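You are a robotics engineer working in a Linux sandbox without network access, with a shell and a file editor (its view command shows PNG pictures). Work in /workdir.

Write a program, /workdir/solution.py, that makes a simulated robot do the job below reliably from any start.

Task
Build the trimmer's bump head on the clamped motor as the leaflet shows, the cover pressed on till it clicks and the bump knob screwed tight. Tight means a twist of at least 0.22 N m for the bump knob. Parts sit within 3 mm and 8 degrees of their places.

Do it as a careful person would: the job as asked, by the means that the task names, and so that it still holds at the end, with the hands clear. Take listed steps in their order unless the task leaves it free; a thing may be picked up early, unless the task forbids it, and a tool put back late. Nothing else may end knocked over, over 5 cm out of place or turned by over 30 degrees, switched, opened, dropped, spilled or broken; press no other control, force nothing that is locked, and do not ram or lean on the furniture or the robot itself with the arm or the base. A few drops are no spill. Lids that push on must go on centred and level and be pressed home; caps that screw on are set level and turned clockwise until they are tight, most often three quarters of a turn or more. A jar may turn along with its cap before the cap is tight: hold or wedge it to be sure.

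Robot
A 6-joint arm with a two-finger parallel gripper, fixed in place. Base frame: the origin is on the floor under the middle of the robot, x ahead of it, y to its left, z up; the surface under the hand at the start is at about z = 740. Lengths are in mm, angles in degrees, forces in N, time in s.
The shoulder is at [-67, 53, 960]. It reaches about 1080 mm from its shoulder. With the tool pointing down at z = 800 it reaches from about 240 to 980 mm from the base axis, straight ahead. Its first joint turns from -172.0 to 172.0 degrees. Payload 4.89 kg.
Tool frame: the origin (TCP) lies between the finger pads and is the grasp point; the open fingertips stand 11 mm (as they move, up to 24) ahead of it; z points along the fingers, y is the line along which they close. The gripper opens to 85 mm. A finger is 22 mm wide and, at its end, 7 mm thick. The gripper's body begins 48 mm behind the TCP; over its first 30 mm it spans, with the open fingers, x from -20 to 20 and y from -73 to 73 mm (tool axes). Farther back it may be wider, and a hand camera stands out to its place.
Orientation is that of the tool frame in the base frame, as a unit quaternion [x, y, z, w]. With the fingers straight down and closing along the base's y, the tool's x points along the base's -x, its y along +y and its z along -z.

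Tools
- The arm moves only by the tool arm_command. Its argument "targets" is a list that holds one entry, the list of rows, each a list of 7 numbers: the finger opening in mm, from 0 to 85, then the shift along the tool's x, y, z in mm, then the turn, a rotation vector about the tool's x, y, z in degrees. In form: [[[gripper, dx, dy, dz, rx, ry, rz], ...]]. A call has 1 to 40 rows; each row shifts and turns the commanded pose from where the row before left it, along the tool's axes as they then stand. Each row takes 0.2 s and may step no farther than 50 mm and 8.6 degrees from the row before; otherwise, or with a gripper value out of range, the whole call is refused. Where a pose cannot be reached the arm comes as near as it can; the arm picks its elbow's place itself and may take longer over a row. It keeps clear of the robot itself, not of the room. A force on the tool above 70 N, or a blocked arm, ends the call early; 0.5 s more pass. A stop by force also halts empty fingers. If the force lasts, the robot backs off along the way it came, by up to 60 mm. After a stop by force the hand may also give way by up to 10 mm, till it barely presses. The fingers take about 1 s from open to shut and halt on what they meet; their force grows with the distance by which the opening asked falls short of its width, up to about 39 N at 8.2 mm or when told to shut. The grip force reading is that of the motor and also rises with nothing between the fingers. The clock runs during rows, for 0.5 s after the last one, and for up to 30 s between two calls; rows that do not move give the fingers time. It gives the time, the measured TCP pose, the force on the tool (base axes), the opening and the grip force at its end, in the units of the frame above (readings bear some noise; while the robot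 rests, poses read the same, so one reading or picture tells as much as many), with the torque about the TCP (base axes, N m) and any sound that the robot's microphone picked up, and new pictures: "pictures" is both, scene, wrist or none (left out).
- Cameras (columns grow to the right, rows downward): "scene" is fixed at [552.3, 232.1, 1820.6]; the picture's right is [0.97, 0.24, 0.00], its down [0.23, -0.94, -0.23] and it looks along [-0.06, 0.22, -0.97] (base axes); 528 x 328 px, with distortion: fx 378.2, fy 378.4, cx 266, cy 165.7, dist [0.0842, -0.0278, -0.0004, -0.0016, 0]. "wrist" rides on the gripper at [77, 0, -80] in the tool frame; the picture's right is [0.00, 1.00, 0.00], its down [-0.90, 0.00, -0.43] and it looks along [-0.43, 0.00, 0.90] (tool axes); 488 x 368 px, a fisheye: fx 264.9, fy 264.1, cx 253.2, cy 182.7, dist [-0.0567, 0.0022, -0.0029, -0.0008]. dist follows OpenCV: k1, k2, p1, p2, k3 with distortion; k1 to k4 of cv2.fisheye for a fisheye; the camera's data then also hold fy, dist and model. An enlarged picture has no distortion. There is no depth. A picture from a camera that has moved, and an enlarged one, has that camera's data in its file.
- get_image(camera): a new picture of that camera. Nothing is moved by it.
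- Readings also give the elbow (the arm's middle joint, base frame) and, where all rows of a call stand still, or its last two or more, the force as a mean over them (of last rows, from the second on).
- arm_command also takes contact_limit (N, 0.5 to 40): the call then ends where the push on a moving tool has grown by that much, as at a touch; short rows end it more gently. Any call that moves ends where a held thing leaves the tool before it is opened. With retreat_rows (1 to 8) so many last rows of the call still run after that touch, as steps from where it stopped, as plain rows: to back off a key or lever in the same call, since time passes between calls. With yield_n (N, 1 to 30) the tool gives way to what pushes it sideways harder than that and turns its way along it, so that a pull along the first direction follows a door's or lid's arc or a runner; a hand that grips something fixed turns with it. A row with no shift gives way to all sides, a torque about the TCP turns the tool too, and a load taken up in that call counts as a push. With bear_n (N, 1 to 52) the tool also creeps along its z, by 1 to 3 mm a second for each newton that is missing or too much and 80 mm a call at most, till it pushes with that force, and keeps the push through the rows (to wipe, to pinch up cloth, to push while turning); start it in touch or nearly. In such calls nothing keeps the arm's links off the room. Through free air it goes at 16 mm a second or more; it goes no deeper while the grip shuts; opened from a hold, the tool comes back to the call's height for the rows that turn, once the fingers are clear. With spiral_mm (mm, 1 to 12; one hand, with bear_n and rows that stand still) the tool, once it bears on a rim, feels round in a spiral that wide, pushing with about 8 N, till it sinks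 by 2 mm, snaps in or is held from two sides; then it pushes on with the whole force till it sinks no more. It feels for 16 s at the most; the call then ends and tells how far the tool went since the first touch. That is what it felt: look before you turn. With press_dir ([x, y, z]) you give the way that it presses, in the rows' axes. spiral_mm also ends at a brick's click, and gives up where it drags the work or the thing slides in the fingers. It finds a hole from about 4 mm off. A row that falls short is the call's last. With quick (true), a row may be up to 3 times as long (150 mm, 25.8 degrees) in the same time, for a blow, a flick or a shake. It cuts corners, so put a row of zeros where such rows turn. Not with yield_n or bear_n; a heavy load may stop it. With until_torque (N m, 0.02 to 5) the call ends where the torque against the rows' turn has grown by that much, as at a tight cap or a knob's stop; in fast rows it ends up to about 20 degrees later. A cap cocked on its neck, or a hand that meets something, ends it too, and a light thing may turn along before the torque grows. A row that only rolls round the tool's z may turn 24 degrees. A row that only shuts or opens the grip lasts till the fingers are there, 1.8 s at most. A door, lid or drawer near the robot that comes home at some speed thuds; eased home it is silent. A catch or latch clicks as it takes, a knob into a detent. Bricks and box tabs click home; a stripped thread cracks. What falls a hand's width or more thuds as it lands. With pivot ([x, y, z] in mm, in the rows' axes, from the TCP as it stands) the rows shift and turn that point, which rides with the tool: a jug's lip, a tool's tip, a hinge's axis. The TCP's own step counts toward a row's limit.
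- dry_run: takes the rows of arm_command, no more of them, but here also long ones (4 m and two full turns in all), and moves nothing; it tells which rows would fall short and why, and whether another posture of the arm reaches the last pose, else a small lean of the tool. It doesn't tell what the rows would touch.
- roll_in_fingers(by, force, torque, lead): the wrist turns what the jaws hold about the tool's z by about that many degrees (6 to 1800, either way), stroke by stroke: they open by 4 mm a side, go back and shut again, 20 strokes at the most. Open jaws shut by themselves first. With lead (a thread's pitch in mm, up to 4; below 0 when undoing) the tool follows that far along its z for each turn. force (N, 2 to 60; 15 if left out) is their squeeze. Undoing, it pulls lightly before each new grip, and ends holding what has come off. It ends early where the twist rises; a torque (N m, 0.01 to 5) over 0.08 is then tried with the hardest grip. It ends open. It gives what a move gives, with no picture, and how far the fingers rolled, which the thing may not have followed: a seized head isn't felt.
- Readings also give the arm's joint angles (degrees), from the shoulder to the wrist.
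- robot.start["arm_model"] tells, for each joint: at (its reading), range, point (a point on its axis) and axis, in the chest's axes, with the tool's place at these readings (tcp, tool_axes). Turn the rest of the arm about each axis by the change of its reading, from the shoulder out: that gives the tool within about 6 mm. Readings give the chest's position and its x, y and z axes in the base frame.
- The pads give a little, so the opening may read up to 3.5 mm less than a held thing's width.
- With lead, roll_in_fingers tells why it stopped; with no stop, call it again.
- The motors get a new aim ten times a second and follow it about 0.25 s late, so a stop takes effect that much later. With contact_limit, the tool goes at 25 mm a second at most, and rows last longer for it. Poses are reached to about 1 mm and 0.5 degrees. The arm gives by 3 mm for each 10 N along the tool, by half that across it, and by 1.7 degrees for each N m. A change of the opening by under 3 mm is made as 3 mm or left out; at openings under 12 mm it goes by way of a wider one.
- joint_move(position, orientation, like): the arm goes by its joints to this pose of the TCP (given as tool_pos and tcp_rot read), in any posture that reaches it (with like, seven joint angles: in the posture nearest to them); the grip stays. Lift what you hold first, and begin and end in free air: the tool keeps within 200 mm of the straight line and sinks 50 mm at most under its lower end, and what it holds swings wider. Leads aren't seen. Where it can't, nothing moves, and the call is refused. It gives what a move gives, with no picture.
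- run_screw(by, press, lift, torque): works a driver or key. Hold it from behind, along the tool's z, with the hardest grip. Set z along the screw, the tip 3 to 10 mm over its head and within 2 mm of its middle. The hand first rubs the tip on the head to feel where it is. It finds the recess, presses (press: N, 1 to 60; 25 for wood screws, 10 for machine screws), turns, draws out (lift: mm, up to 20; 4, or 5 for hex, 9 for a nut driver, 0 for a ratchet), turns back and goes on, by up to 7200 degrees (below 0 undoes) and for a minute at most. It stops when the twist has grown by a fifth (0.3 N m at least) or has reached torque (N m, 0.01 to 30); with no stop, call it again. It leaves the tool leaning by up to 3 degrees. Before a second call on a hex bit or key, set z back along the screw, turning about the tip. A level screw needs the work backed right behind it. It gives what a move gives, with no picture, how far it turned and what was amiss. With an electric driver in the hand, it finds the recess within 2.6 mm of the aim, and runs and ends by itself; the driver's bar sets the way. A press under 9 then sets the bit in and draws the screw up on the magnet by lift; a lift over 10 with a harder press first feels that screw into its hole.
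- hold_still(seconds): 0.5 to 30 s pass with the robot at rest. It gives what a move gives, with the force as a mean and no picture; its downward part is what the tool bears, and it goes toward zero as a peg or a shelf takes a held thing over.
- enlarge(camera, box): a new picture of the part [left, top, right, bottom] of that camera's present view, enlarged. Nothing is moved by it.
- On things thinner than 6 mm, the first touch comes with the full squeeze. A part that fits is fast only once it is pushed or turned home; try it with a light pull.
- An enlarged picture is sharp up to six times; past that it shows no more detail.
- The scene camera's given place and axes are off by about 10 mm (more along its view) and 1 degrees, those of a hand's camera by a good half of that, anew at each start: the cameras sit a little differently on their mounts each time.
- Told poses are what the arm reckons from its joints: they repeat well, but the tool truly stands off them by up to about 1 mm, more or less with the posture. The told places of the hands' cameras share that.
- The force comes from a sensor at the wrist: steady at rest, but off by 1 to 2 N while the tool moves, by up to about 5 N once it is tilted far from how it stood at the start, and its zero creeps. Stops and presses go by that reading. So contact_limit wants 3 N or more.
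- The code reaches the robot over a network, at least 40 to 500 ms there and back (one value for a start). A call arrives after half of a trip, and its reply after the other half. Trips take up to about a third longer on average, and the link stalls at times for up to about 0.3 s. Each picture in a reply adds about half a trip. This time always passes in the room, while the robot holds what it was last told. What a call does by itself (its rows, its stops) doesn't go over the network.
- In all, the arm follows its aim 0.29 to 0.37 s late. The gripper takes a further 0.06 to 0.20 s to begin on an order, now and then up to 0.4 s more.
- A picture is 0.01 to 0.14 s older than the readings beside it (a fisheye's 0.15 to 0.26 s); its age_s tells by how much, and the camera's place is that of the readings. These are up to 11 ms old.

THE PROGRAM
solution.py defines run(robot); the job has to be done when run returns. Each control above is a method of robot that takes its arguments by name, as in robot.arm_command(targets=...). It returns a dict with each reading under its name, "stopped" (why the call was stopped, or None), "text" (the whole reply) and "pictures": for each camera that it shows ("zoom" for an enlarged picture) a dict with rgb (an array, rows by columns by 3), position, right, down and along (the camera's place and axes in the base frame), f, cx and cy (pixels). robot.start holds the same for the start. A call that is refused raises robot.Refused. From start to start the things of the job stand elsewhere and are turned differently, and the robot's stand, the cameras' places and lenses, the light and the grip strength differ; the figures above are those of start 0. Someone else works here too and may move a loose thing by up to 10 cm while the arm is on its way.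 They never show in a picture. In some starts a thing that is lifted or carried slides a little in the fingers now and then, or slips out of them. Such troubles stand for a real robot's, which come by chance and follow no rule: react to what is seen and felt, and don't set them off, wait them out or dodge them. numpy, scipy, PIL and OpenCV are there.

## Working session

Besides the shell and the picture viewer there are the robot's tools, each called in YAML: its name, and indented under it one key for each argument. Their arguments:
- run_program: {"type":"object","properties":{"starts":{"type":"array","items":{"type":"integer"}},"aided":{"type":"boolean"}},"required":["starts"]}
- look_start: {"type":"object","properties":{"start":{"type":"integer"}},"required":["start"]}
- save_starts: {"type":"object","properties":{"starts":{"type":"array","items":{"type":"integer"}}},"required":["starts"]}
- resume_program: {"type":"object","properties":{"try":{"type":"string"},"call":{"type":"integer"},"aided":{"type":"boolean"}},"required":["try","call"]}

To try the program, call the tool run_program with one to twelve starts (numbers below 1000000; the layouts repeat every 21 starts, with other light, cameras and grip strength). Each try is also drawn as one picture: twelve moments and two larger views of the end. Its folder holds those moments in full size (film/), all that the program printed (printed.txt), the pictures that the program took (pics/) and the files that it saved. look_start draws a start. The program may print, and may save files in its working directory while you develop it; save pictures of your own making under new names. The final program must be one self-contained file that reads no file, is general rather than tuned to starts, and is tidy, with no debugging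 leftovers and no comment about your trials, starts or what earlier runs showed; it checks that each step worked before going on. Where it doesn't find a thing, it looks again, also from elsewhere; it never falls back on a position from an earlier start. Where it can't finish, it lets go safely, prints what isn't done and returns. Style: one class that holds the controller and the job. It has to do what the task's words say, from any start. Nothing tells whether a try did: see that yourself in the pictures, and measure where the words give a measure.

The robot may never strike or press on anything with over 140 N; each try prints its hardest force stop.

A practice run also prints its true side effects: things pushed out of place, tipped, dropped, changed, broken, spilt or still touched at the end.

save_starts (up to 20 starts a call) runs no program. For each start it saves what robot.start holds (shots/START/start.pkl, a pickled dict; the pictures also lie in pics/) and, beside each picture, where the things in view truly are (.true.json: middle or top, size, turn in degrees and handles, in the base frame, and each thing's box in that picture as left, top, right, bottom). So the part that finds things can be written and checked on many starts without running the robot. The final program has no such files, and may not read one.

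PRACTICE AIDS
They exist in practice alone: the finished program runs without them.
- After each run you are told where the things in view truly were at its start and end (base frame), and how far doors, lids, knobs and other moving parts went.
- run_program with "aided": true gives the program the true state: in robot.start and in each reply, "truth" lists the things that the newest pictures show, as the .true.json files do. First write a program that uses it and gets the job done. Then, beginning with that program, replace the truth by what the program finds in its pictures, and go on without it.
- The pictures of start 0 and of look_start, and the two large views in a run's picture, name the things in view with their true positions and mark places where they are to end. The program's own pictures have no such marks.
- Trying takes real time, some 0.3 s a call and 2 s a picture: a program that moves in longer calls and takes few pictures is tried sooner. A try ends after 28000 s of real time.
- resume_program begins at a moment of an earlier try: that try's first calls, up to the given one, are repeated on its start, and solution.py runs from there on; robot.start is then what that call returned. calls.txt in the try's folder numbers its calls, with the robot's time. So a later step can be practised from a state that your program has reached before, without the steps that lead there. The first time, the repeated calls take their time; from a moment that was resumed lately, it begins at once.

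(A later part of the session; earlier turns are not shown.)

```bash
cd /workdir; sed -n 800,1200p dev/job.py
```

```text
        patches = [patch for patch in self.patches(view, place, 260, 5, 4) if 0.1 < len(patch) / size['radius'] ** 2 < 4]
        for middle in sorted((patch.mean(axis=0) for patch in patches), key=lambda middle: np.linalg.norm(middle - place))[:6]:
            if self.missing(kind):
                ray = self.camera(view)[:3, 3] - middle
                self.examine(kind, (*(middle + ray * size['height'] / 2 / ray[2])[:2], self.table), 10 + size['radius'] / 2)

    def look_on_head(self, kind, seat):
        """Looks for a part that has stuck on or above its seat."""
        middle = self.middle(kind, seat)
        if self.face(middle + (0, 0, 12), 220):
            self.examine(kind, middle, 5 if PARTS[kind]['radius'] < 15 else 40, middle[2] + np.arange(-8, 41, 8))

    def look_round_head(self, kind, twist):
        """Looks, patch by patch, for a part that lies in the housing or close to the motor."""
        if not self.face(self.apply(self.motor, (0, 0, 30)), 250, twist):
            return
        inside = self.arc(25, 53, 6)[:6 * (PARTS[kind]['radius'] < 15), :3]
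        places = self.apply(self.motor, np.vstack([inside, self.arc(68, 2, 10)[:, :3]]))
        view = self.close_up(self.apply(self.motor, (0, 0, 30)), 150)
        for place in places[self.in_sight(view, places + (0, 0, PARTS[kind]['height']), self.head())]:
            if self.missing(kind):
                self.examine(kind, place, 24 if place[2] < TABLE + 20 else 16)

    def survey(self, side):
        self.park(side)
        self.take_stock(self.overview(), self.motor[:3, 3], 520)

    def listed(self, kind):
        return [part for part in self.loose if part['kind'] == kind]

    def forget(self, part):
        self.loose = [other for other in self.loose if other is not part]

    def looks(self, kind, seat):
        """Takes one look after another for a lost part: along its last way, at the head, then all over the table."""
        first, last = (self.trail or [seat[:3, 3]])[0], (self.trail or [seat[:3, 3]])[-1]
        way, gap = last - first, np.hypot(*(last - self.motor[:3, 3])[:2])
        if self.trail:
            for share in (0.3, 0.9) if np.hypot(*way[:2]) > 120 else (0.5,):
                yield self.scan(kind, first + share * way)
            if gap < 80:
                yield self.look_on_head(kind, seat)
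            for twist in (0, 110, -110):
                if twist:
                    yield self.scan(kind, first + 0.6 * way, twist)
                if gap < 200:
                    yield self.look_round_head(kind, twist)
        for side in (1, -1):
            yield self.survey(side)
        places = self.apply(self.motor, [(x, y, 0) for x in range(-400, 401, 200) for y in (-230, -50, 130)])
        for place in sorted(places, key=lambda place: np.linalg.norm(place - first)):
            yield self.scan(kind, place)

    def find(self, kind, seat):
        looks = self.looks(kind, seat)
        while self.missing(kind):
            if next(looks, StopIteration) is StopIteration:
                raise RuntimeError(f'the {kind} was not found')
        return self.listed(kind)[-1]

    # ---------------------------------------------------------------- taking a part

    def grips(self, kind):
        """Ways to hold a part: the TCP's pose in its frame, the width held, and whether it can be fitted so."""
        part = PARTS[kind]
        if kind == 'housing':
            holds = [(self.frame(turn=(0, 0, at + side)) @ self.frame((0, 45.1, 0), (0, 0, flip)), part['width'], True)
                     for at in range(-45, 46, 15) for side in (0, 180) for flip in (0, 180)]
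        elif kind == 'eyelet':
            holds = [(self.frame(turn=(0, 0, at)), part['width'] if at % 180 else 17.0, at % 180 > 0) for at in range(0, 360, 90)]
        else:
            holds = [(self.frame(turn=(0, 0, at)), part['width'], True) for at in range(0, 360, 10)]
        ways = [(0, 0), (6, 0), (6, -7), (6, 7)] if part['radius'] < 15 else [(0, 0)]
        for (place, width, proper), (tighter, shift) in product(holds, ways):
            for lean in (0, 7, -7, 14, -14, 20, -20, 26, -26, 34, -34, 42, -42):
                sink = 11 * np.sin(np.radians(abs(lean))) if kind in ('collar', 'cover') else 5 * np.sin(np.radians(abs(lean)))
                tips = self.upright((shift, 0, part['tips'] + sink), 0) @ self.frame(turn=(0, lean, 0))
                pose = place @ tips @ self.frame((0.15 * lean, 0, -self.reach(width)))
                fits = proper and not (kind == 'knob' and lean) and not shift
                yield dict(pose=pose, width=width, wide=part['wide'] + width - part['width'] - tighter,
                           cost=0.4 * abs(lean) + 12 * (not fits) + tighter, proper=fits)

    def righting_grips(self, kind, pose):
        """Ways to hold a fallen part across the way that it has to be turned; a small one may be moved by its ends."""
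        (height, width), up, size = FALLEN[kind], pose[2, :3], PARTS[kind]
        level = np.degrees(np.arctan2(up[1], up[0]))
        if kind == 'eyelet':
            level, width = 90 * round(level / 90), 17.0 if abs(up[0]) > 0.7 else width
        turns = range(0, 360, 90 if kind == 'eyelet' else 15) if up[2] < -0.98 else (level, level + 180)
        holds = [(self.upright((0, 0, height), at), width, 0) for at in turns]
        if size['radius'] < 15:
            holds += [(self.frame((0, 0, size['height'] / 2), (0, 0, level)) @ self.frame(turn=(side, 0, 0)), size['height'], 25)
                      for side in (90, -90)]
        for (hold, width, cost), lean, shift, margin in product(holds, range(-170, 181, 10), (0, -5, 5), (13, 6)):
            hold = hold @ self.frame(turn=(0, lean, 0))
            slant = np.degrees(np.arccos(np.clip(-(pose @ hold)[2, 2], -1, 1)))
            if slant < 52:
                yield dict(pose=hold @ self.frame((shift, 0, 5 - self.reach(width))), width=width, wide=min(85.0, width + margin),
                           cost=cost + 0.2 * (slant if cost else abs(lean - 15)) + abs(shift) + 13 - margin, proper=False)

    def plan_grip(self, part):
        """The best grip, with the way along which the hand comes: its own axis, but over the head the part's or the plumb line."""
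        kind, pose = part['kind'], part['pose']
        best, hands, low = (np.inf, None), {}, self.hull(kind, pose)[:, 2].min() < TABLE + 20
        plumb = pose[:3, 2] if pose[2, 2] > 0.7 else np.array([0, 0, 1.0])
        for grip in self.righting_grips(kind, pose) if pose[2, 2] < 0.7 and kind in FALLEN else self.grips(kind):
            T = pose @ grip['pose']
            cost, way = grip['cost'] + 0.02 * abs(self.twist(T)), -T[:3, 2] if low else plumb
            if grip['wide'] not in hands:
                hands[grip['wide']] = self.hand_points(grip['wide'])
            hand = hands[grip['wide']]
            if cost < best[0] and way[2] > 0.4 and all(self.reachable(self.along(T, way, rise), hand) for rise in (0, 75)):
                room = min(self.clearance(self.along(T, way, rise), hand) for rise in (0, 20, 45))
                cost += 0.3 * max(0, 15 - room) + 4 * max(0, 4 - room) + 10 * max(0, 1 - room)
                best = min(best, (cost, dict(grip, room=room, way=way, low=low)), key=lambda item: item[0])
        if best[1] is None or best[1]['room'] < -3:
            raise InterruptedError('there is no way to take hold of it')
        return best[1]

    def sight(self, part, doubt):
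        """Measures a loose part anew with the hand's camera; false if it is not where it was thought to be."""
        kind, pose = part['kind'], part['pose']
        view = self.close_up(self.middle(kind, pose), PARTS[kind]['radius'] + doubt + 6)
        flat = pose[2, 2] > 0.7 and self.room(self.hull(kind, pose)).min() > 3 and pose[2, 3] < self.table + 3
        if flat:
            pose = self.frame((*pose[:2, 3], self.table), (0, 0, self.yaw_of(pose)))
        guesses = self.turned(kind, pose, range(-84, 91, 6))
        merit, pose = self.locate(view, kind, guesses, (doubt, doubt, 0), (2, 2, 0, 0, 0, 4) if flat else (2, 2, 1.5, 3, 3, 4))
        if merit > EXPECTED:
            part['pose'] = min(self.alike(kind, pose), key=lambda T: np.linalg.norm(T - part['pose']))
        return merit > EXPECTED

    def approach(self, part):
        """Brings the open fingers right over a part, looking on the way; returns the grip, or None if it is gone."""
        near = False
        for _ in range(6):
            grip, before = self.plan_grip(part), part['pose']
            self.jaws(grip['wide'])
            goal, heights = before @ grip['pose'], self.hull(part['kind'], before)[:, 2]
            tips = max(heights.max() + 10, heights.min() + (0 if near else 70))
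            goal = self.along(goal, grip['way'], tips - self.apply(goal, self.hand_points(grip['wide']))[:, 2].min())
            self.travel(goal, **(dict(contact_limit=8) if near else {}))
            if not self.sight(part, 10 if near else 22):
                break
            if near and self.apart(before, part['pose']) < 3 and np.linalg.norm(self.turn_of(self.inv(before) @ part['pose'])) < 10:
                return grip
            near = self.apart(before, part['pose']) < 15
        return None

    def holding(self):
        return abs(self.state['finger_gap'] - self.held['width']) < 3.2 and 'left the tool' not in str(self.state['stopped'])

    def measure_held(self):
        """Measures how the upright part sits in the fingers, in which it may have slid; false if it is not seen there."""
        kind, pose = self.held['kind'], self.tool @ self.held['in_hand']
        view = self.close_up(self.middle(kind, pose), PARTS[kind]['radius'] + 12)
        axes = self.frame(turn=(0, 0, np.degrees(np.arctan2(self.tool[1, 1], self.tool[0, 1])) - 90))
        spread = (0.6, 1, 1.5, 0.7, 1, 1.5)
        merit, pose = self.locate(view, kind, self.turned(kind, pose, range(-6, 7, 2)), (0, 2, 8), spread, axes, 9)
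        if merit and PARTS[kind]['radius'] > 30:
            merit, pose = self.locate(view, kind, self.turned(kind, pose, (0, -2, 2)), (0, 2, 2), spread, axes)
        if merit > EXPECTED:
            self.held['in_hand'] = self.inv(self.tool) @ pose
        return merit > EXPECTED

    def pick(self, part):
        """Tries once to take hold of a loose part and lift it."""
        kind = part['kind']
        self.forget(part)
        self.vain.append(self.middle(kind, part['pose']))
        self.trail = self.trail or self.vain[-1:]
        grip = self.approach(part)
        if grip is None:
            return False
        goal, way = part['pose'] @ grip['pose'], grip['way']
        self.settle(self.along(goal, way, self.tool[2, 3] - goal[2, 3]))
        self.move(goal, 4.0, contact_limit=6)
        if self.tool[2, 3] > goal[2, 3] + 4.5 or abs(self.jaws(0) - grip['width']) > 3.2:
            self.jaws(grip['wide'])
            self.move(self.along(self.tool, way, 60), 10.0)
            return False
        self.held = dict(grip, kind=kind, in_hand=self.inv(self.tool) @ part['pose'])
        self.trail = [self.vain.pop()]
        if grip['low']:
            self.move(self.along(self.tool, way, 25), 8.0)
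        elif self.lift(TABLE + SHAFT_TIP + 8 - self.hull(kind, part['pose'])[:, 2].min(), 4.0, contact_limit=15):
            self.let_go()
            return False
        return True

    def let_go(self, rise=50):
        """Takes the load off, opens the fingers a little and draws them up."""
        push = self.state['contact_force'][2]
        if push > 3:
            self.lift(0.3 * (push - 2), 1.0)
        held, self.held = self.held, None
        self.trail = [(self.tool @ held['in_hand'])[:3, 3]]
        self.jaws(min(85, held['width'] + (5 if held['kind'] == 'eyelet' else 9)))
        self.lift(rise, 10.0)

    def free_place(self, radius):
        places = self.apply(self.motor, [(x, y, 0) for x in range(-300, 301, 20) for y in range(-160, 61, 20)])
        far = np.linalg.norm((places - self.shoulder)[:, :2], axis=1)
        way = np.linalg.norm(places - self.tool[:3, 3], axis=1)
        return places[np.argmax(np.minimum(self.room(places), radius + 70) - np.maximum(0, far - 800) - 0.02 * way)]

    def set_down(self):
        """Puts the held part on a free place: so near to upright that it rights itself, or else on its side."""
        kind, in_hand = self.held['kind'], self.held['in_hand']
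        size, hand = PARTS[kind], self.hand_points(self.held['wide'])
        place, slant = self.free_place(size['radius']), np.degrees(np.arctan2(in_hand[0, 2], -in_hand[2, 2]))
        steady = int(0.57 * np.degrees(np.arctan2(size['radius'], size['height'] / 2)))
        options = []
        for tilt in [*range(0, steady, 10), 90, abs(slant)] if abs(in_hand[1, 2]) < 0.7 else [abs(slant)]:
            for heading in range(0, 360, 15):
                lean = slant - np.sign(slant) * tilt
                T = self.upright((0, 0, 0), heading) @ self.frame(turn=(0, lean, 0))
                T = self.resting(kind, place, T @ in_hand) @ self.inv(in_hand)
                if abs(lean) < 72 and self.reachable(T, hand):
                    cost = tilt + 2 * max(0, abs(lean) - 45) + 0.05 * abs(self.twist(T)) + 8 * max(0, 15 - self.clearance(T, hand))
                    options.append((cost, T))
        if not options:
            raise RuntimeError(f'there is no place for the {kind}')
        goal = min(options, key=lambda option: option[0])[1]
        self.travel(self.raised(goal, 25))
        self.lift(-34, 1.5, contact_limit=5)
        self.let_go()
        pose = goal @ in_hand
        if pose[2, 2] > np.cos(np.radians(steady)):
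            pose = self.resting(kind, place, self.frame(turn=-self.tilt_of(pose[:3, 2])) @ pose)
        self.loose.append(dict(kind=kind, pose=pose))

    # ---------------------------------------------------------------- fitting a part

    def height_over(self, seat):
        return (self.tool @ self.held['in_hand'])[2, 3] - seat[2, 3]

    def hover(self, seat):
        """Holds the part level over its seat; returns the seat, turned as the part is, or None if it is not seen."""
        kind, hand = self.held['kind'], self.hand_points(self.held['width'] + 9)

        def cost(place):
            T = place @ self.inv(self.held['in_hand'])
            return (1000 * (not self.reachable(self.raised(T, 70), hand)) + abs(self.twist(T))
                    + 10 * max(0, -self.clearance(self.raised(T, 45), hand)))

        seat = min(self.alike(kind, seat), key=cost)
        over = self.raised(seat, self.motor[2, 3] + (92 if kind == 'eyelet' else SHAFT_TIP + 6) - seat[2, 3])
        self.travel(self.raised(over @ self.inv(self.held['in_hand']), 8))
        if not self.measure_held():
            return None
        self.settle(over @ self.inv(self.held['in_hand']))
        return seat

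    def lower(self, seat):
        """Lowers the held part by touch, feeling round where it catches; true once it is seen down on its seat.

        The housing rocks under an eyelet that catches, so each new try with an eyelet begins above the rim.
        """
        kind = self.held['kind']
        slack, rim = dict(cover=5, knob=10).get(kind, 3), 26 if kind == 'eyelet' else 0
        ring = [(radius * np.cos(angle), radius * np.sin(angle), 0) for radius, count in ((0.8, 6), (1.6, 8))
                for angle in np.pi / 2 + np.arange(count) * 2 * np.pi / count]
        centre, tries = seat, [(0, 0, 0)] * 2 + ring
        while tries:
            shift, before = tries.pop(0), max(self.height_over(seat), rim)
            goal = centre @ self.frame(shift) @ self.inv(self.held['in_hand'])
            if len(tries) <= len(ring):
                self.lift(before + 2.5 - self.height_over(seat), 4.0)
                self.settle(self.raised(goal, before + 2.5))
            self.move(self.raised(goal, -2), 1.2, contact_limit=4.5)
            if self.height_over(seat) < slack:
                self.measure_held()
                pose = self.tool @ self.held['in_hand']
                return self.height_over(seat) < slack and self.apart(pose, seat) < 2.5 and pose[2, 2] > np.cos(np.radians(6))
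            if max(self.height_over(seat), rim) < before - 4:
                centre, tries = centre @ self.frame(shift), [(0, 0, 0)] + ring
        return False

    def press_cover(self):
        """Presses the cover down till it clicks."""
        for _ in range(16):
            self.lift(-1.5, 0.5)
            if any(sound in str(self.state.get('heard')) for sound in ('snap', 'click')):
                return True
            if self.state['contact_force'][2] > 48:
                break
        return False

    def screw_knob(self, seat):
        """Starts the knob on its thread, then turns it stroke by stroke till it is down and tight."""
        pivot = [float(v) for v in self.held['in_hand'][:2, 3]] + [0.0]
        self.send([[0] * 6] * 3, bear_n=5)
        self.send([[0, 0, 0, 0, 0, 8]] * 16, bear_n=5, until_torque=KNOB_SNUG, pivot=pivot)
        self.let_go(rise=0.1)
        grip = self.upright((*seat[:2, 3], seat[2, 3] + PARTS['knob']['tips'] + self.reach(46)), self.bearing(seat[:3, 3]))
        tight = False
        for _ in range(8):
            rise = np.clip(self.tool[2, 3] - 0.8 - grip[2, 3], 0, 8)
            self.jaws(60)
            self.settle(self.raised(grip, rise))
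            self.state = self.robot.roll_in_fingers(by=720, force=20, torque=KNOB_SNUG, lead=KNOB_PITCH)
            self.opening = self.state['finger_gap']
            tight = bool(self.state['stopped'] or not rise) and self.tighten_knob(grip)
            if tight:
                break
        self.lift(50, 10.0)
        return tight

    def tighten_knob(self, grip):
        """Turns the knob on with the hardest grip; true once it has twice borne well over the twist asked for."""
        self.settle(grip @ self.frame(turn=(0, 0, -60)))
        self.state = self.robot.hold_still(seconds=0.5)
        zero, borne = self.state['torque'][2], 0
        self.jaws(0)
        for _ in range(30):
            self.send([[0, 0, 0, 0, 0, 2]] * 2)
            borne += self.state['torque'][2] - zero > KNOB_TIGHT
            if borne == 2:
                break
        self.jaws(60)
        return borne == 2

    def inspect(self, kind, seat):
        """The part's measured pose if it is seen at its seat, else None."""
        for twist in (0, 70, -70):
            if self.face(self.middle(kind, seat), 200, twist):
                view = self.close_up(self.middle(kind, seat), PARTS[kind]['radius'] + 10)
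                merit, pose = self.locate(view, kind, self.turned(kind, seat, range(-15, 16, 3)), (3.5, 3.5, 0), (1, 1, 1, 1, 1, 2))
                if merit > EXPECTED and np.linalg.norm((pose - seat)[:3, 3]) < 2.8:
                    return pose
        return None

    def put_on(self, kind, seat):
        """Fits the held part and lets it go; false if it would not go home."""
        for _ in range(2):
            place = self.hover(seat)
            if place is None:
                break
            if self.lower(place):
                if kind == 'knob':
                    return self.screw_knob(seat)
                if kind != 'cover' or self.press_cover():
                    self.let_go()
                    return True
            self.lift(self.motor[2, 3] + SHAFT_TIP + 8 - seat[2, 3] - self.height_over(seat), 5.0)
        return False

    def attempt(self, kind, seat):
        """Fetches the part and tries to fit it: true if it is on, false if it would not go, None if it did not come to that."""
        if self.held:
            self.set_down()
        part = self.find(kind, seat)
        if kind not in ('cover', 'knob') and np.linalg.norm((part['pose'] - seat)[:3, 3]) < 2.8:
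            self.forget(part)
            return True
        return self.put_on(kind, seat) if self.pick(part) and self.held['proper'] else None

    def install(self, kind, seat):
        misfits = 0
        for _ in range(16):
            try:
                fitted = self.attempt(kind, seat)
                pose = self.inspect(kind, seat) if fitted else None
                if pose is not None:
                    self.built.append(dict(kind=kind, pose=pose))
                    self.trail, self.vain = [], []
                    return
                misfits += fitted is not None
            except InterruptedError as trouble:
                print(f'Trouble with the {kind}: {trouble}.')
                self.lift(20, 10.0)
            if misfits > 3:
                break
        raise RuntimeError(f'the {kind} could not be fitted')

    def seat_of(self, kind, place):
        if kind in ('eyelet', 'cover'):
            housing = self.built[0]['pose']
            return self.frame((*housing[:2, 3], self.motor[2, 3]), (0, 0, self.yaw_of(housing))) @ self.frame(place)
        return self.motor @ self.frame(place)

    def build(self):
        try:
            self.prepare()
            for kind, place in STEPS:
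                self.install(kind, self.seat_of(kind, place))
        except (RuntimeError, InterruptedError, self.robot.Refused) as trouble:
            print(f'Stopped: {trouble}. Not done:', ', '.join(kind for kind, _ in STEPS[len(self.built):]))
            with suppress(RuntimeError, InterruptedError, self.robot.Refused):
                if self.held:
                    self.set_down()
        self.held = None
        self.lift(max(20.0, TRAVEL + 30 - self.tool[2, 3]), 20.0)


def run(robot):
    BumpHeadBuilder(robot).build()
```

```bash
cd /workdir; cat dev/dbg3.py; echo ------; cat dev/drop.py; echo -----; cat dev/seg.sh; cat dev/summ2.py; ls runs | tail; ls runs/030* | head -30
```

```text
import pickle, os, time, traceback
NAMES = dict(housing='spool housing', eyelet='line eyelet', spring='coil spring', collar='thrust collar', spool='wound spool', cover='housing cover', knob='bump knob')
LOG = []
LIMIT = 900
def say(*a):
    with open('log.txt', 'a') as f: print(*a, file=f)
class Spy:
    def __init__(s, robot, n=0): s.r = robot; s.n = n; s.start = robot.start; s.Refused = robot.Refused; s.last_truth = None
    def __getattr__(s, name):
        f = getattr(s.r, name)
        def g(**k):
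            s.n += 1
            if s.n > LIMIT: raise TimeoutError('call limit')
            out = f(**k)
            if out.get('truth') is not None: s.last_truth = out['truth']
            if 'tool_pos' in out and 'touch' not in str(k.get('x')) and (out['stopped'] or out.get('heard') or name == 'roll_in_fingers' or 'short' in out['text']):
                extra = [l for l in out['text'].split('\n') if not l.startswith(('time', 'tool', 'tcp', 'contact', 'torque', 'finger', 'joint', 'elbow', 'chest', 'truth', 'mean'))]
                say('      #%d' % s.n, [e[:150].split(';')[0].replace('the force on the tool changed by as much as was asked', 'touch') for e in extra], out['tool_pos'], 'F', out['contact_force'], 'gap', out['finger_gap'])
            return out
        return g
def fmt(T):
    return '[%.1f %.1f %.1f | %.1f %.1f %.1f]' % (*T[:3, 3], *BumpHeadBuilder.turn_of(T))
class Dev(BumpHeadBuilder):
    k = 0; tag = ''; depth = 0
    def log(self, *a):
        s = self.state
        say('%6.1f #%d' % (s['time_s'], self.robot.n), '  ' * self.depth, *a, '| z %.1f' % s['tool_pos'][2], 'gap', s['finger_gap'])
    def true(self, kind, near):
        T = [t for t in self.robot.last_truth or [] if t['name'] == NAMES.get(kind)]
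        if not T: return ''
        t = min(T, key=lambda t: np.linalg.norm(np.array(t['centre']) - near))
        return 'true-est %s tilt %s yaw %s' % (np.round(np.array(t['centre']) - near, 1).tolist(), t['tilt'], t['yaw'])
    def make_view(self, picture, camera):
        v = super().make_view(picture, camera)
        self.k += 1; v['id'] = self.k
        d = dict(v, image=None, rgb=np.asarray(picture['rgb']), mounts=dict(self.mounts), tag=self.tag, motor=self.motor, leaflet=self.leaflet, clutter=None if self.clutter is None else self.clutter.data[::3], loose=self.loose, built=self.built, held=self.held, trail=self.trail, table=self.table, opening=self.opening, truth=self.robot.last_truth, call=self.robot.n, shoulder=self.shoulder, lens=self.lens)
        pickle.dump(d, open('view_%03d.pkl' % self.k, 'wb'))
        return v
    def draw(self, view, kind, pose, others=(), text='', more=''):
        if view['image'].shape[1] > 600: return
        im = (255 * (view['image'][..., ::-1] / 255) ** 0.75).astype(np.uint8).copy()
        if pose is not None:
            e = self.seen_edges(view, kind, pose, others)
            for p in self.project(view, self.apply(pose, e[:, :3])):
                cv2.circle(im, tuple(int(v * 16) for v in p), 12, (0, 255, 0), -1, cv2.LINE_AA, 4)
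        cv2.putText(im, text, (4, 480), 0, 0.5, (255, 255, 0))
        cv2.imwrite('fit_%03d_%s_%s%s.jpg' % (view['id'], kind, self.tag, more), im)
    def refine_motor(self, views, spans):
        q = super().refine_motor(views, spans)
        if spans[0] == 5: self.log('motor q %.2f' % q, len(views), 'mount', fmt(self.mounts['wrist']), 'at', fmt(self.motor))
        return q
    def locate(self, view, kind, guesses, doubt, spread, *a, **k):
        m, P = super().locate(view, kind, guesses, doubt, spread, *a, **k)
        if self.tag == 'examine':
            self.last_view = view
            return m, P
        self.draw(view, kind, P, self.head(), 'm %.2f' % m)
        if P is not None:
            ax = a[0] if a else np.eye(4); mv = ax[:3, :3].T @ (self.middle(kind, P) - self.middle(kind, guesses[len(guesses) // 2 if self.tag == 'sight' else 0]))
            self.log(self.tag, kind, 'v%d' % view['id'], 'm %.2f' % m, 'moved', np.round(mv, 1).tolist(), 'tilt %.0f' % np.degrees(np.arccos(np.clip(P[2, 2], -1, 1))), self.true(kind, self.middle(kind, P)))
        return m, P
    def note(self, kind, m, P, needed):
        super().note(kind, m, P, needed)
        if self.tag == 'examine': self.draw(self.last_view, kind, P, self.head(), 'm %.2f' % m)
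        if P is not None and m > needed - 0.2 and (self.built or m < 1.2 or self.tag != 'take_stock'):
            self.log('note', self.tag, kind, 'v%d' % self.k, 'm %.2f' % m, 'tilt %.0f' % np.degrees(np.arccos(np.clip(P[2, 2], -1, 1))), np.round(self.middle(kind, P)).tolist(), self.true(kind, self.middle(kind, P)))
    def plan_grip(self, part):
        g = super().plan_grip(part)
        T = part['pose'] @ g['pose']; lean = np.degrees(np.arctan2(-T[2, 0], T[2, 2]) - np.pi)
        if self.tag == 'pick' and (T[2, 2] > -0.96 or g['room'] < 6 or not g['proper']):
            self.log('grip', part['kind'], 'twist %.0f lean %.0f room %.1f proper %s' % (self.twist(T), self.wrap(lean), g['room'], g['proper']))
        return g
    def lower(self, seat, *a):
        r = super().lower(seat, *a)
        self.log('lowered', self.held['kind'], r, fmt(self.inv(seat) @ self.tool @ self.held['in_hand']))
        return r
    def send(self, rows, **o):
        r = super().send(rows, **o); LOG.append(self.state['torque'][2]); return r
    def tighten_knob(self, g):
        del LOG[:]; r = super().tighten_knob(g); self.log('tight', r, len(LOG), LOG[-16:]); return r
    def find_leaflet(self, view):
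        super().find_leaflet(view); self.log('leaflet', None if self.leaflet is None else fmt(self.inv(self.motor) @ self.leaflet))
def traced(name):
    def g(self, *a, **k):
        tag, self.tag = self.tag, name
        self.depth += 1
        try:
            r = getattr(super(Traced, self), name)(*a, **k)
        finally:
            self.depth -= 1; self.tag = tag
        if name not in ('sight', 'measure_held', 'hover', 'inspect', 'pick', 'take_stock', 'examine') or r is False or (r is None and name not in ('take_stock', 'examine')):
            self.log(name, *[x for x in a if isinstance(x, str)], '->', r if r is None or isinstance(r, (bool, np.bool_)) else 'ok')
        return r
    return g
class Traced(Dev): pass
for _n in ('take_stock', 'survey', 'scan', 'look_on_head', 'look_round_head', 'examine', 'sight', 'measure_held', 'pick', 'set_down', 'hover', 'press_cover', 'screw_knob', 'inspect', 'install'):
    if hasattr(Dev, _n): setattr(Traced, _n, traced(_n))
def run(robot):
    b = Traced(Spy(robot))
    try:
        b.build()
        print('built', len(b.built), 'calls', b.robot.n)
    except Exception:
        print(traceback.format_exc())
------

class Dropper(Traced):
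    """Lets each part go once on its way to the head, to practise the recovery."""
    drop = None
    def put_on(self, kind, seat):
        if self.drop is not None:
            d, self.drop = self.drop, None
            way = (self.tool @ self.held['in_hand'] - seat)[:2, 3]; way /= np.linalg.norm(way)
            a = self.rng.uniform(-0.5, 0.5); way = np.array([[np.cos(a), -np.sin(a)], [np.sin(a), np.cos(a)]]) @ way
            pose = self.tool @ self.held['in_hand']
            pose = self.frame((*(seat[:2, 3] + d * way), self.table + (100 if kind == 'eyelet' else 131)), (0, 0, self.yaw_of(pose) + self.wrap(self.bearing(seat[:3, 3]) - self.bearing(pose[:3, 3]))))
            self.travel(pose @ self.inv(self.held['in_hand']))
            held, self.held = self.held, None
            self.trail.append(pose[:3, 3])
            self.jaws(min(85, held['width'] + 25)); self.state = self.robot.hold_still(seconds=1.0)
            self.log('DROP', kind, 'd %.0f' % d)
            self.face(self.apply(self.motor, (0, 0, 30)), 330); self.tag = 'dropped'; self.close_up(self.apply(self.motor, (0, 0, 30)), 200); self.tag = 'install'
            for t in self.robot.last_truth:
                if t['name'] == NAMES[kind]:
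                    q = self.apply(self.inv(self.motor), t['centre'])
                    self.log('LANDED', kind, 'v%d' % self.k, 'r %.0f z %.0f tilt %s' % (np.hypot(*q[:2]), q[2], t['tilt']), np.round(q[:2]))
            raise InterruptedError('let go')
        return super().put_on(kind, seat)
    def build(self):
        global LIMIT
        self.rng = np.random.default_rng(int(abs(self.robot.start['pictures']['scene']['rgb'].astype(np.int64).sum())))
        self.prepare()
        skip = set()
        for kind, place in STEPS:
            if kind in skip: continue
            R = PARTS[kind]['radius']
            if self.rng.random() < CHANCE[kind]:
                self.drop = self.rng.uniform(4, dict(eyelet=25, housing=80).get(kind, 45 + R))
            LIMIT = self.robot.n + 260
            try:
                self.install(kind, self.seat_of(kind, place))
                self.log('RESULT', kind, 'ok')
            except Exception as e:
                LIMIT += 60; self.depth = 0
                self.log('RESULT', kind, 'FAILED', repr(e) if isinstance(e, (RuntimeError, TimeoutError)) else traceback.format_exc())
                if kind in ('housing', 'cover') or self.robot.n > 650: return
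                if kind == 'spring': skip.add('collar')
                try:
                    if self.held: self.set_down()
                except Exception: self.held = None
                self.lift(max(1, TRAVEL - self.tool[2, 3])); self.trail = []; self.vain = []; self.drop = None
CHANCE = dict(housing=0.1, eyelet=0.35, spring=0.5, collar=0.5, spool=0.6, cover=0.6, knob=0.8)
def run(robot):
    b = Dropper(Spy(robot))
    try:
        b.build()
        print('built', len(b.built), 'calls', b.robot.n)
    except Exception:
        print(traceback.format_exc())
-----
#!/bin/bash
# seg.sh run start kind [lines]: the log from the drop of a kind on
sed -n "/DROP $3/,/RESULT $3/p" runs/$1_start$2/log.txt | sed 's/ *| z.*//; s/  */ /g; s/true-est/e/; s/moved/mv/; s/\.0\([],]\)/\1/g' | grep -v "> None$" | awk -v lim=${5:-0.8} '{ if ($3=="note") { for(i=1;i<=NF;i++) if($i=="m" && $(i+1)<lim) next } print }' | cut -d' ' -f3- | cut -c1-150 | head -${4:-30}
import sys,re,glob
for p in sorted(glob.glob('runs/%s_start*'%sys.argv[1])):
    out=[]
    for l in open(p+'/log.txt').read().split('\n'):
        m=re.search(r'DROP (\w+) d (\d+)',l)
        if m: out.append('\n    drop %s d%s'%(m[1],m[2]))
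        m=re.search(r'LANDED \w+ (v\d+) r (\d+) z (\d+) tilt (\d+)',l)
        if m: out.append('[%s r%s z%s t%s]'%m.groups())
        if 'left the tool' in l: out.append('SLIP')
        if 'set_down ->' in l: out.append('SD')
        m=re.search(r'#(\d+) +RESULT (\w+) (.*?) \|',l+' |')
        if m: out.append('%s:%s'%(m[2],m[3][:70])+(' #'+m[1] if m[3]!='ok' else ''))
    print(p.split('start')[1],*out)
030_start100
030_start101
030_start102
030_start103
030_start94
030_start95
030_start96
030_start97
030_start98
030_start99
runs/030_start100:
calls.txt
film
film.png
fit_021_housing_sight.jpg
fit_022_housing_sight.jpg
fit_023_housing_measure_held.jpg
fit_024_housing_measure_held.jpg
fit_025_housing_inspect.jpg
fit_026_eyelet_sight.jpg
fit_027_eyelet_sight.jpg
fit_030_eyelet_examine.jpg
fit_031_eyelet_sight.jpg
fit_032_eyelet_sight.jpg
fit_033_eyelet_sight.jpg
fit_034_eyelet_sight.jpg
fit_035_eyelet_sight.jpg
fit_037_eyelet_examine.jpg
fit_038_eyelet_sight.jpg
fit_039_eyelet_sight.jpg
fit_040_eyelet_sight.jpg
fit_041_eyelet_sight.jpg
fit_042_eyelet_sight.jpg
fit_044_eyelet_examine.jpg
fit_045_eyelet_sight.jpg
fit_046_eyelet_sight.jpg
fit_047_eyelet_sight.jpg
fit_048_eyelet_sight.jpg
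fit_050_eyelet_examine.jpg
fit_051_eyelet_examine.jpg
```

```bash
cd /workdir; for s in 100 94; do echo "== $s"; dev/seg.sh 030 $s eyelet 60 0.9; done
```

```text
== 100
#94 DROP eyelet d 17
#97 LANDED eyelet v28 r 339 z 8 tilt 0 [-333. -63.]
#97 LANDED eyelet v28 r 149 z 6 tilt 90 [140. -51.]
#101 note take_stock eyelet v29 m 0.98 tilt 0 [748, 347, 748] e [4.5, -3.5, -2.4] tilt 90 yaw -88.0
#101 note take_stock eyelet v29 m 1.13 tilt 0 [748, 342, 748] e [3.9, 2.2, -2.4] tilt 90 yaw -88.0
#102 note examine eyelet v30 m 1.82 tilt 88 [751, 345, 746] e [0.6, -1.4, -0.3] tilt 90 yaw -88.0
#102 grip eyelet twist -23 lean -2 room 29.5 proper False
#106 sight eyelet v31 m 1.82 mv [0.2, -0.1, 0.1] tilt 89 e [0.5, -1.2, -0.4] tilt 90 yaw -88.0
#106 grip eyelet twist -22 lean -1 room 31.0 proper False
#108 sight eyelet v32 m 1.72 mv [0.5, -0.1, -0.7] tilt 88 e [-0, -1.1, 0.3] tilt 90 yaw -88.0
['stopped in row 21: touch'] [748.2, 311.1, 764.6] F [0.1, 0.1, 1] gap 16.8
#123 grip eyelet twist 6 lean -1 room 47.7 proper False
#126 sight eyelet v33 m 1.72 mv [0, 2, -0.5] tilt 90 e [-0, -2.1, 0.3] tilt 90 yaw -138.0
#126 grip eyelet twist -84 lean 0 room 25.7 proper False
#129 sight eyelet v34 m 1.68 mv [0.2, -0.8, -0.6] tilt 90 e [-0.2, -1.3, 0.9] tilt 90 yaw -138.0
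['stopped in row 21: touch'] [744.3, 308.8, 764.5] F [0.2, 0.1, 1.4] gap 16.8
#144 grip eyelet twist 6 lean -0 room 47.6 proper False
#147 sight eyelet v35 m 1.73 mv [0.7, 1.6, -0.7] tilt 96 e [-0.6, -1.7, 0.6] tilt 90 yaw -143.0
#151 note take_stock eyelet v36 m 1.10 tilt 0 [745, 307, 748] e [1.4, 2.2, -2.4] tilt 90 yaw -143.0
#151 note take_stock eyelet v36 m 1.02 tilt 0 [784, 455, 748] e [-38.5, -145.8, -2.4] tilt 90 yaw -143.0
#151 note take_stock eyelet v36 m 1.09 tilt 0 [742, 311, 748] e [3.9, -2.3, -2.4] tilt 90 yaw -143.0
#151 note take_stock eyelet v36 m 1.16 tilt 0 [741, 308, 748] e [5.3, 1.5, -2.4] tilt 90 yaw -143.0
#152 note examine eyelet v37 m 1.63 tilt 94 [746, 311, 746] e [0.1, -1.8, -0] tilt 90 yaw -143.0
#152 grip eyelet twist 5 lean -4 room 45.5 proper False
#156 sight eyelet v38 m 1.62 mv [0, -0.4, -0.3] tilt 93 e [0.1, -1.4, 0.3] tilt 90 yaw -143.0
#156 grip eyelet twist -85 lean -3 room 21.0 proper False
#159 sight eyelet v39 m 1.70 mv [-0.1, -0.2, -0.2] tilt 91 e [0.2, -1.1, 0.5] tilt 90 yaw -143.0
['stopped in row 21: touch'] [745, 308.5, 765.3] F [0.1, -0.2, 1.3] gap 16.8
#174 grip eyelet twist 5 lean -0 room 47.6 proper False
#177 sight eyelet v40 m 1.73 mv [-0.6, 2.9, -0.5] tilt 89 e [0.7, -2.1, 0.4] tilt 90 yaw -39.0
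#177 grip eyelet twist -84 lean 1 room 25.0 proper False
#180 sight eyelet v41 m 1.74 mv [0.4, -0.7, -0.6] tilt 90 e [0.3, -1.4, 0.9] tilt 90 yaw -39.0
['stopped in row 21: touch'] [744.3, 307.8, 764.6] F [0, -0.1, 1] gap 16.8
#190 grip eyelet twist 6 lean 0 room 47.4 proper False
#193 sight eyelet v42 m 1.66 mv [0.9, 0.7, -0.9] tilt 96 e [-0.9, -1.8, 0.7] tilt 90 yaw -152.0
#197 note take_stock eyelet v43 m 1.02 tilt 0 [745, 306, 748] e [1.2, 1.8, -2.4] tilt 90 yaw -152.0
#197 note take_stock eyelet v43 m 1.09 tilt 0 [742, 311, 748] e [3.7, -2.5, -2.4] tilt 90 yaw -152.0
#197 note take_stock eyelet v43 m 0.95 tilt 0 [785, 453, 748] e [-39.2, -144.6, -2.4] tilt 90 yaw -152.0
#197 note take_stock eyelet v43 m 1.09 tilt 0 [741, 307, 748] e [4.9, 1, -2.4] tilt 90 yaw -152.0
#198 note examine eyelet v44 m 1.80 tilt 91 [746, 310, 746] e [0.3, -1.6, -0.2] tilt 90 yaw -152.0
#198 grip eyelet twist 6 lean -1 room 46.5 proper False
#202 sight eyelet v45 m 1.79 mv [0.3, -0.3, -0.1] tilt 91 e [-0, -1.3, -0.1] tilt 90 yaw -152.0
#202 grip eyelet twist 6 lean -1 room 46.5 proper False
#204 sight eyelet v46 m 1.69 mv [0, 0.4, -0.7] tilt 91 e [-0.1, -1.7, 0.6] tilt 90 yaw -152.0
['stopped in row 21: touch'] [744.1, 309.1, 764.9] F [0.2, 0.2, 1.1] gap 17.2
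#212 grip eyelet twist 6 lean -0 room 47.3 proper False
#215 sight eyelet v47 m 1.55 mv [-1, 1.2, 0.1] tilt 89 e [-0, -1.3, -0.3] tilt 90 yaw -81.0
#215 grip eyelet twist 96 lean 1 room 37.5 proper False
#218 sight eyelet v48 m 1.59 mv [-0.1, 0.7, -1] tilt 88 e [0.1, -2.1, 0.8] tilt 90 yaw -81.0
#222 note take_stock eyelet v49 m 1.02 tilt 0 [742, 312, 748] e [3.3, -2.5, -2.4] tilt 90 yaw -81.0
#222 note take_stock eyelet v49 m 0.93 tilt 0 [744, 307, 748] e [1, 1.8, -2.4] tilt 90 yaw -81.0
#222 note take_stock eyelet v49 m 1.05 tilt 0 [741, 308, 748] e [4.3, 1, -2.4] tilt 90 yaw -81.0
#223 note examine eyelet v50 m 1.66 tilt 95 [745, 311, 746] e [-0.5, -1.9, 0.3] tilt 90 yaw -81.0
#243 note take_stock eyelet v68 m 0.97 tilt 0 [745, 305, 748] e [-0.4, 3.9, -2.4] tilt 90 yaw -81.0
#243 note take_stock eyelet v68 m 0.93 tilt 0 [837, 432, 748] e [-92.4, -123.1, -2.4] tilt 90 yaw -81.0
#243 note take_stock eyelet v68 m 1.01 tilt 0 [749, 306, 748] e [-3.9, 3.4, -2.4] tilt 90 yaw -81.0
#244 note examine eyelet v69 m 1.57 tilt 89 [745, 311, 745] e [0.2, -1.6, 0.5] tilt 90 yaw -81.0
#265 note take_stock eyelet v87 m 1.05 tilt 0 [743, 316, 748] e [1.8, -6.8, -2.4] tilt 90 yaw -81.0
#265 note take_stock eyelet v87 m 0.96 tilt 0 [747, 315, 748] e [-1.8, -5.8, -2.4] tilt 90 yaw -81.0
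#266 note examine eyelet v88 m 1.61 tilt 89 [745, 311, 746] e [-0.2, -1.8, 0] tilt 90 yaw -81.0
== 94
#103 DROP eyelet d 13
#107 LANDED eyelet v28 r 197 z 9 tilt 0 [-177. 85.]
#107 LANDED eyelet v28 r 109 z 9 tilt 90 [99. 45.]
#110 note take_stock eyelet v29 m 1.48 tilt 0 [615, 471, 748] e [-0.4, 1.8, 0.4] tilt 90 yaw 105.0
#111 note examine eyelet v30 m 1.54 tilt 0 [616, 472, 748] e [-0.7, 1, 0.3] tilt 90 yaw 105.0
#115 sight eyelet v31 m 1.60 mv [-0.1, 0.2, 0] tilt 0 e [-0.6, 0.8, 0.4] tilt 90 yaw 105.0
#117 sight eyelet v32 m 1.63 mv [0.4, -0.7, 0] tilt 0 e [-1, 1.5, 0.4] tilt 90 yaw 105.0
#126 measure_held eyelet v33 m 1.41 mv [0.1, -0.9, -0.1] tilt 1 e [-1.1, 1.4, 1.3] tilt 90 yaw 134.0
['stopped in row 13: touch'] [544.5, 478.6, 851.3] F [0.9, -1.6, 2.2] gap 11.9
['stopped in row 11: touch'] [544.7, 478.6, 851.4] F [0.8, -1.1, 0.9] gap 11.9
['stopped in row 12: touch'] [544.8, 479.4, 851.6] F [0.6, -0.3, 1.2] gap 11.9
['stopped in row 11: touch'] [544.3, 479.1, 852.1] F [2.3, -1.4, 1.7] gap 11.9
['stopped in row 11: touch'] [543.5, 478.6, 851.9] F [1.1, -1.8, 2.2] gap 11.9
['stopped in row 11: touch'] [543.7, 478, 851.6] F [0.8, -1, 0.5] gap 11.9
['stopped in row 11: touch'] [543.9, 478.3, 851.3] F [0.9, -1.9, 2.3] gap 11.9
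['stopped in row 12: touch'] [545.1, 478.6, 851.2] F [0, -1.7, 0.9] gap 11.9
['stopped in row 11: touch'] [544.7, 480, 851.9] F [1.1, -1.2, 2] gap 11.9
['stopped in row 11: touch'] [544, 480.9, 852.8] F [0.8, -1.7, 2] gap 11.9
['stopped in row 10: touch'] [542.8, 479.4, 852.7] F [0.5, 0.1, 0.7] gap 11.9
['stopped in row 21: touch'] [542.2, 479.6, 841.3] F [-0.3, 0, 0.8] gap 11.9
['stopped in row 10: touch'] [542.4, 477.5, 851.8] F [-0.1, -0.9, 1.2] gap 11.9
['stopped in row 12: touch'] [544.6, 477.3, 850.5] F [0.4, -1.3, 2.6] gap 11.9
['stopped in row 13: touch'] [545.2, 478.1, 850.6] F [1.1, -1.9, 2.4] gap 11.9
['stopped in row 12: touch'] [545.8, 479, 850.8] F [1.9, -1.9, 2.3] gap 11.9
#243 lowered eyelet False [1.7 1.4 19.1 | 0.0 0.1 0.1]
#246 measure_held eyelet v34 m 1.39 mv [0, 0.4, 0.4] tilt 1 e [-0.5, 1.3, 0.9] tilt 91 yaw 136.0
['stopped in row 13: touch'] [544.5, 478.1, 851.1] F [1.3, -2, 2.6] gap 11.9
['stopped in row 12: touch'] [544.3, 478.1, 851.2] F [0.4, -1.1, 1] gap 11.9
['stopped in row 10: touch'] [545.2, 479.4, 851.4] F [1.1, -1.4, 2.1] gap 11.9
['stopped in row 9: touch'] [544, 478.9, 852.1] F [-0.2, -0.6, 0.3] gap 11.9
['stopped in row 10: touch'] [543.4, 479.1, 852.2] F [1, -0.8, 1.3] gap 11.9
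['stopped in row 11: touch'] [544.1, 477.9, 851.2] F [0.8, -1.6, 2.4] gap 11.9
['stopped in row 12: touch'] [545.2, 477.8, 850.3] F [1.6, -1.8, 2.2] gap 11.9
['stopped in row 11: touch'] [544.7, 478.2, 851.2] F [1.9, -2.4, 1.5] gap 11.9
['stopped in row 10: touch'] [545.9, 479.7, 851.5] F [0, 0.2, 1] gap 11.9
['stopped in row 10: touch'] [544.5, 480.9, 853.2] F [0.5, -1.8, 2.3] gap 11.9
['stopped in row 9: touch'] [543.7, 478.9, 852.6] F [0.7, -0.5, 1.2] gap 11.9
['stopped in row 9: touch'] [541.8, 478.4, 852.9] F [1, -1.7, 2.1] gap 11.9
['stopped in row 11: touch'] [543.6, 477.7, 851.3] F [0.7, -1.2, 2.1] gap 11.9
['stopped in row 12: touch'] [544.3, 476.5, 850.3] F [0.2, -0.2, 1.2] gap 11.9
['stopped in row 12: touch'] [545.7, 477.4, 849.8] F [0.9, -1.8, 2.3] gap 11.9
['stopped in row 12: touch'] [546.9, 478.5, 849.7] F [0, -0.9, 0.9] gap 11.9
#343 lowered eyelet False [2.5 1.9 18.5 | -0.1 -0.1 -0.3]
#344 RESULT eyelet FAILED TimeoutError('call limit')
```

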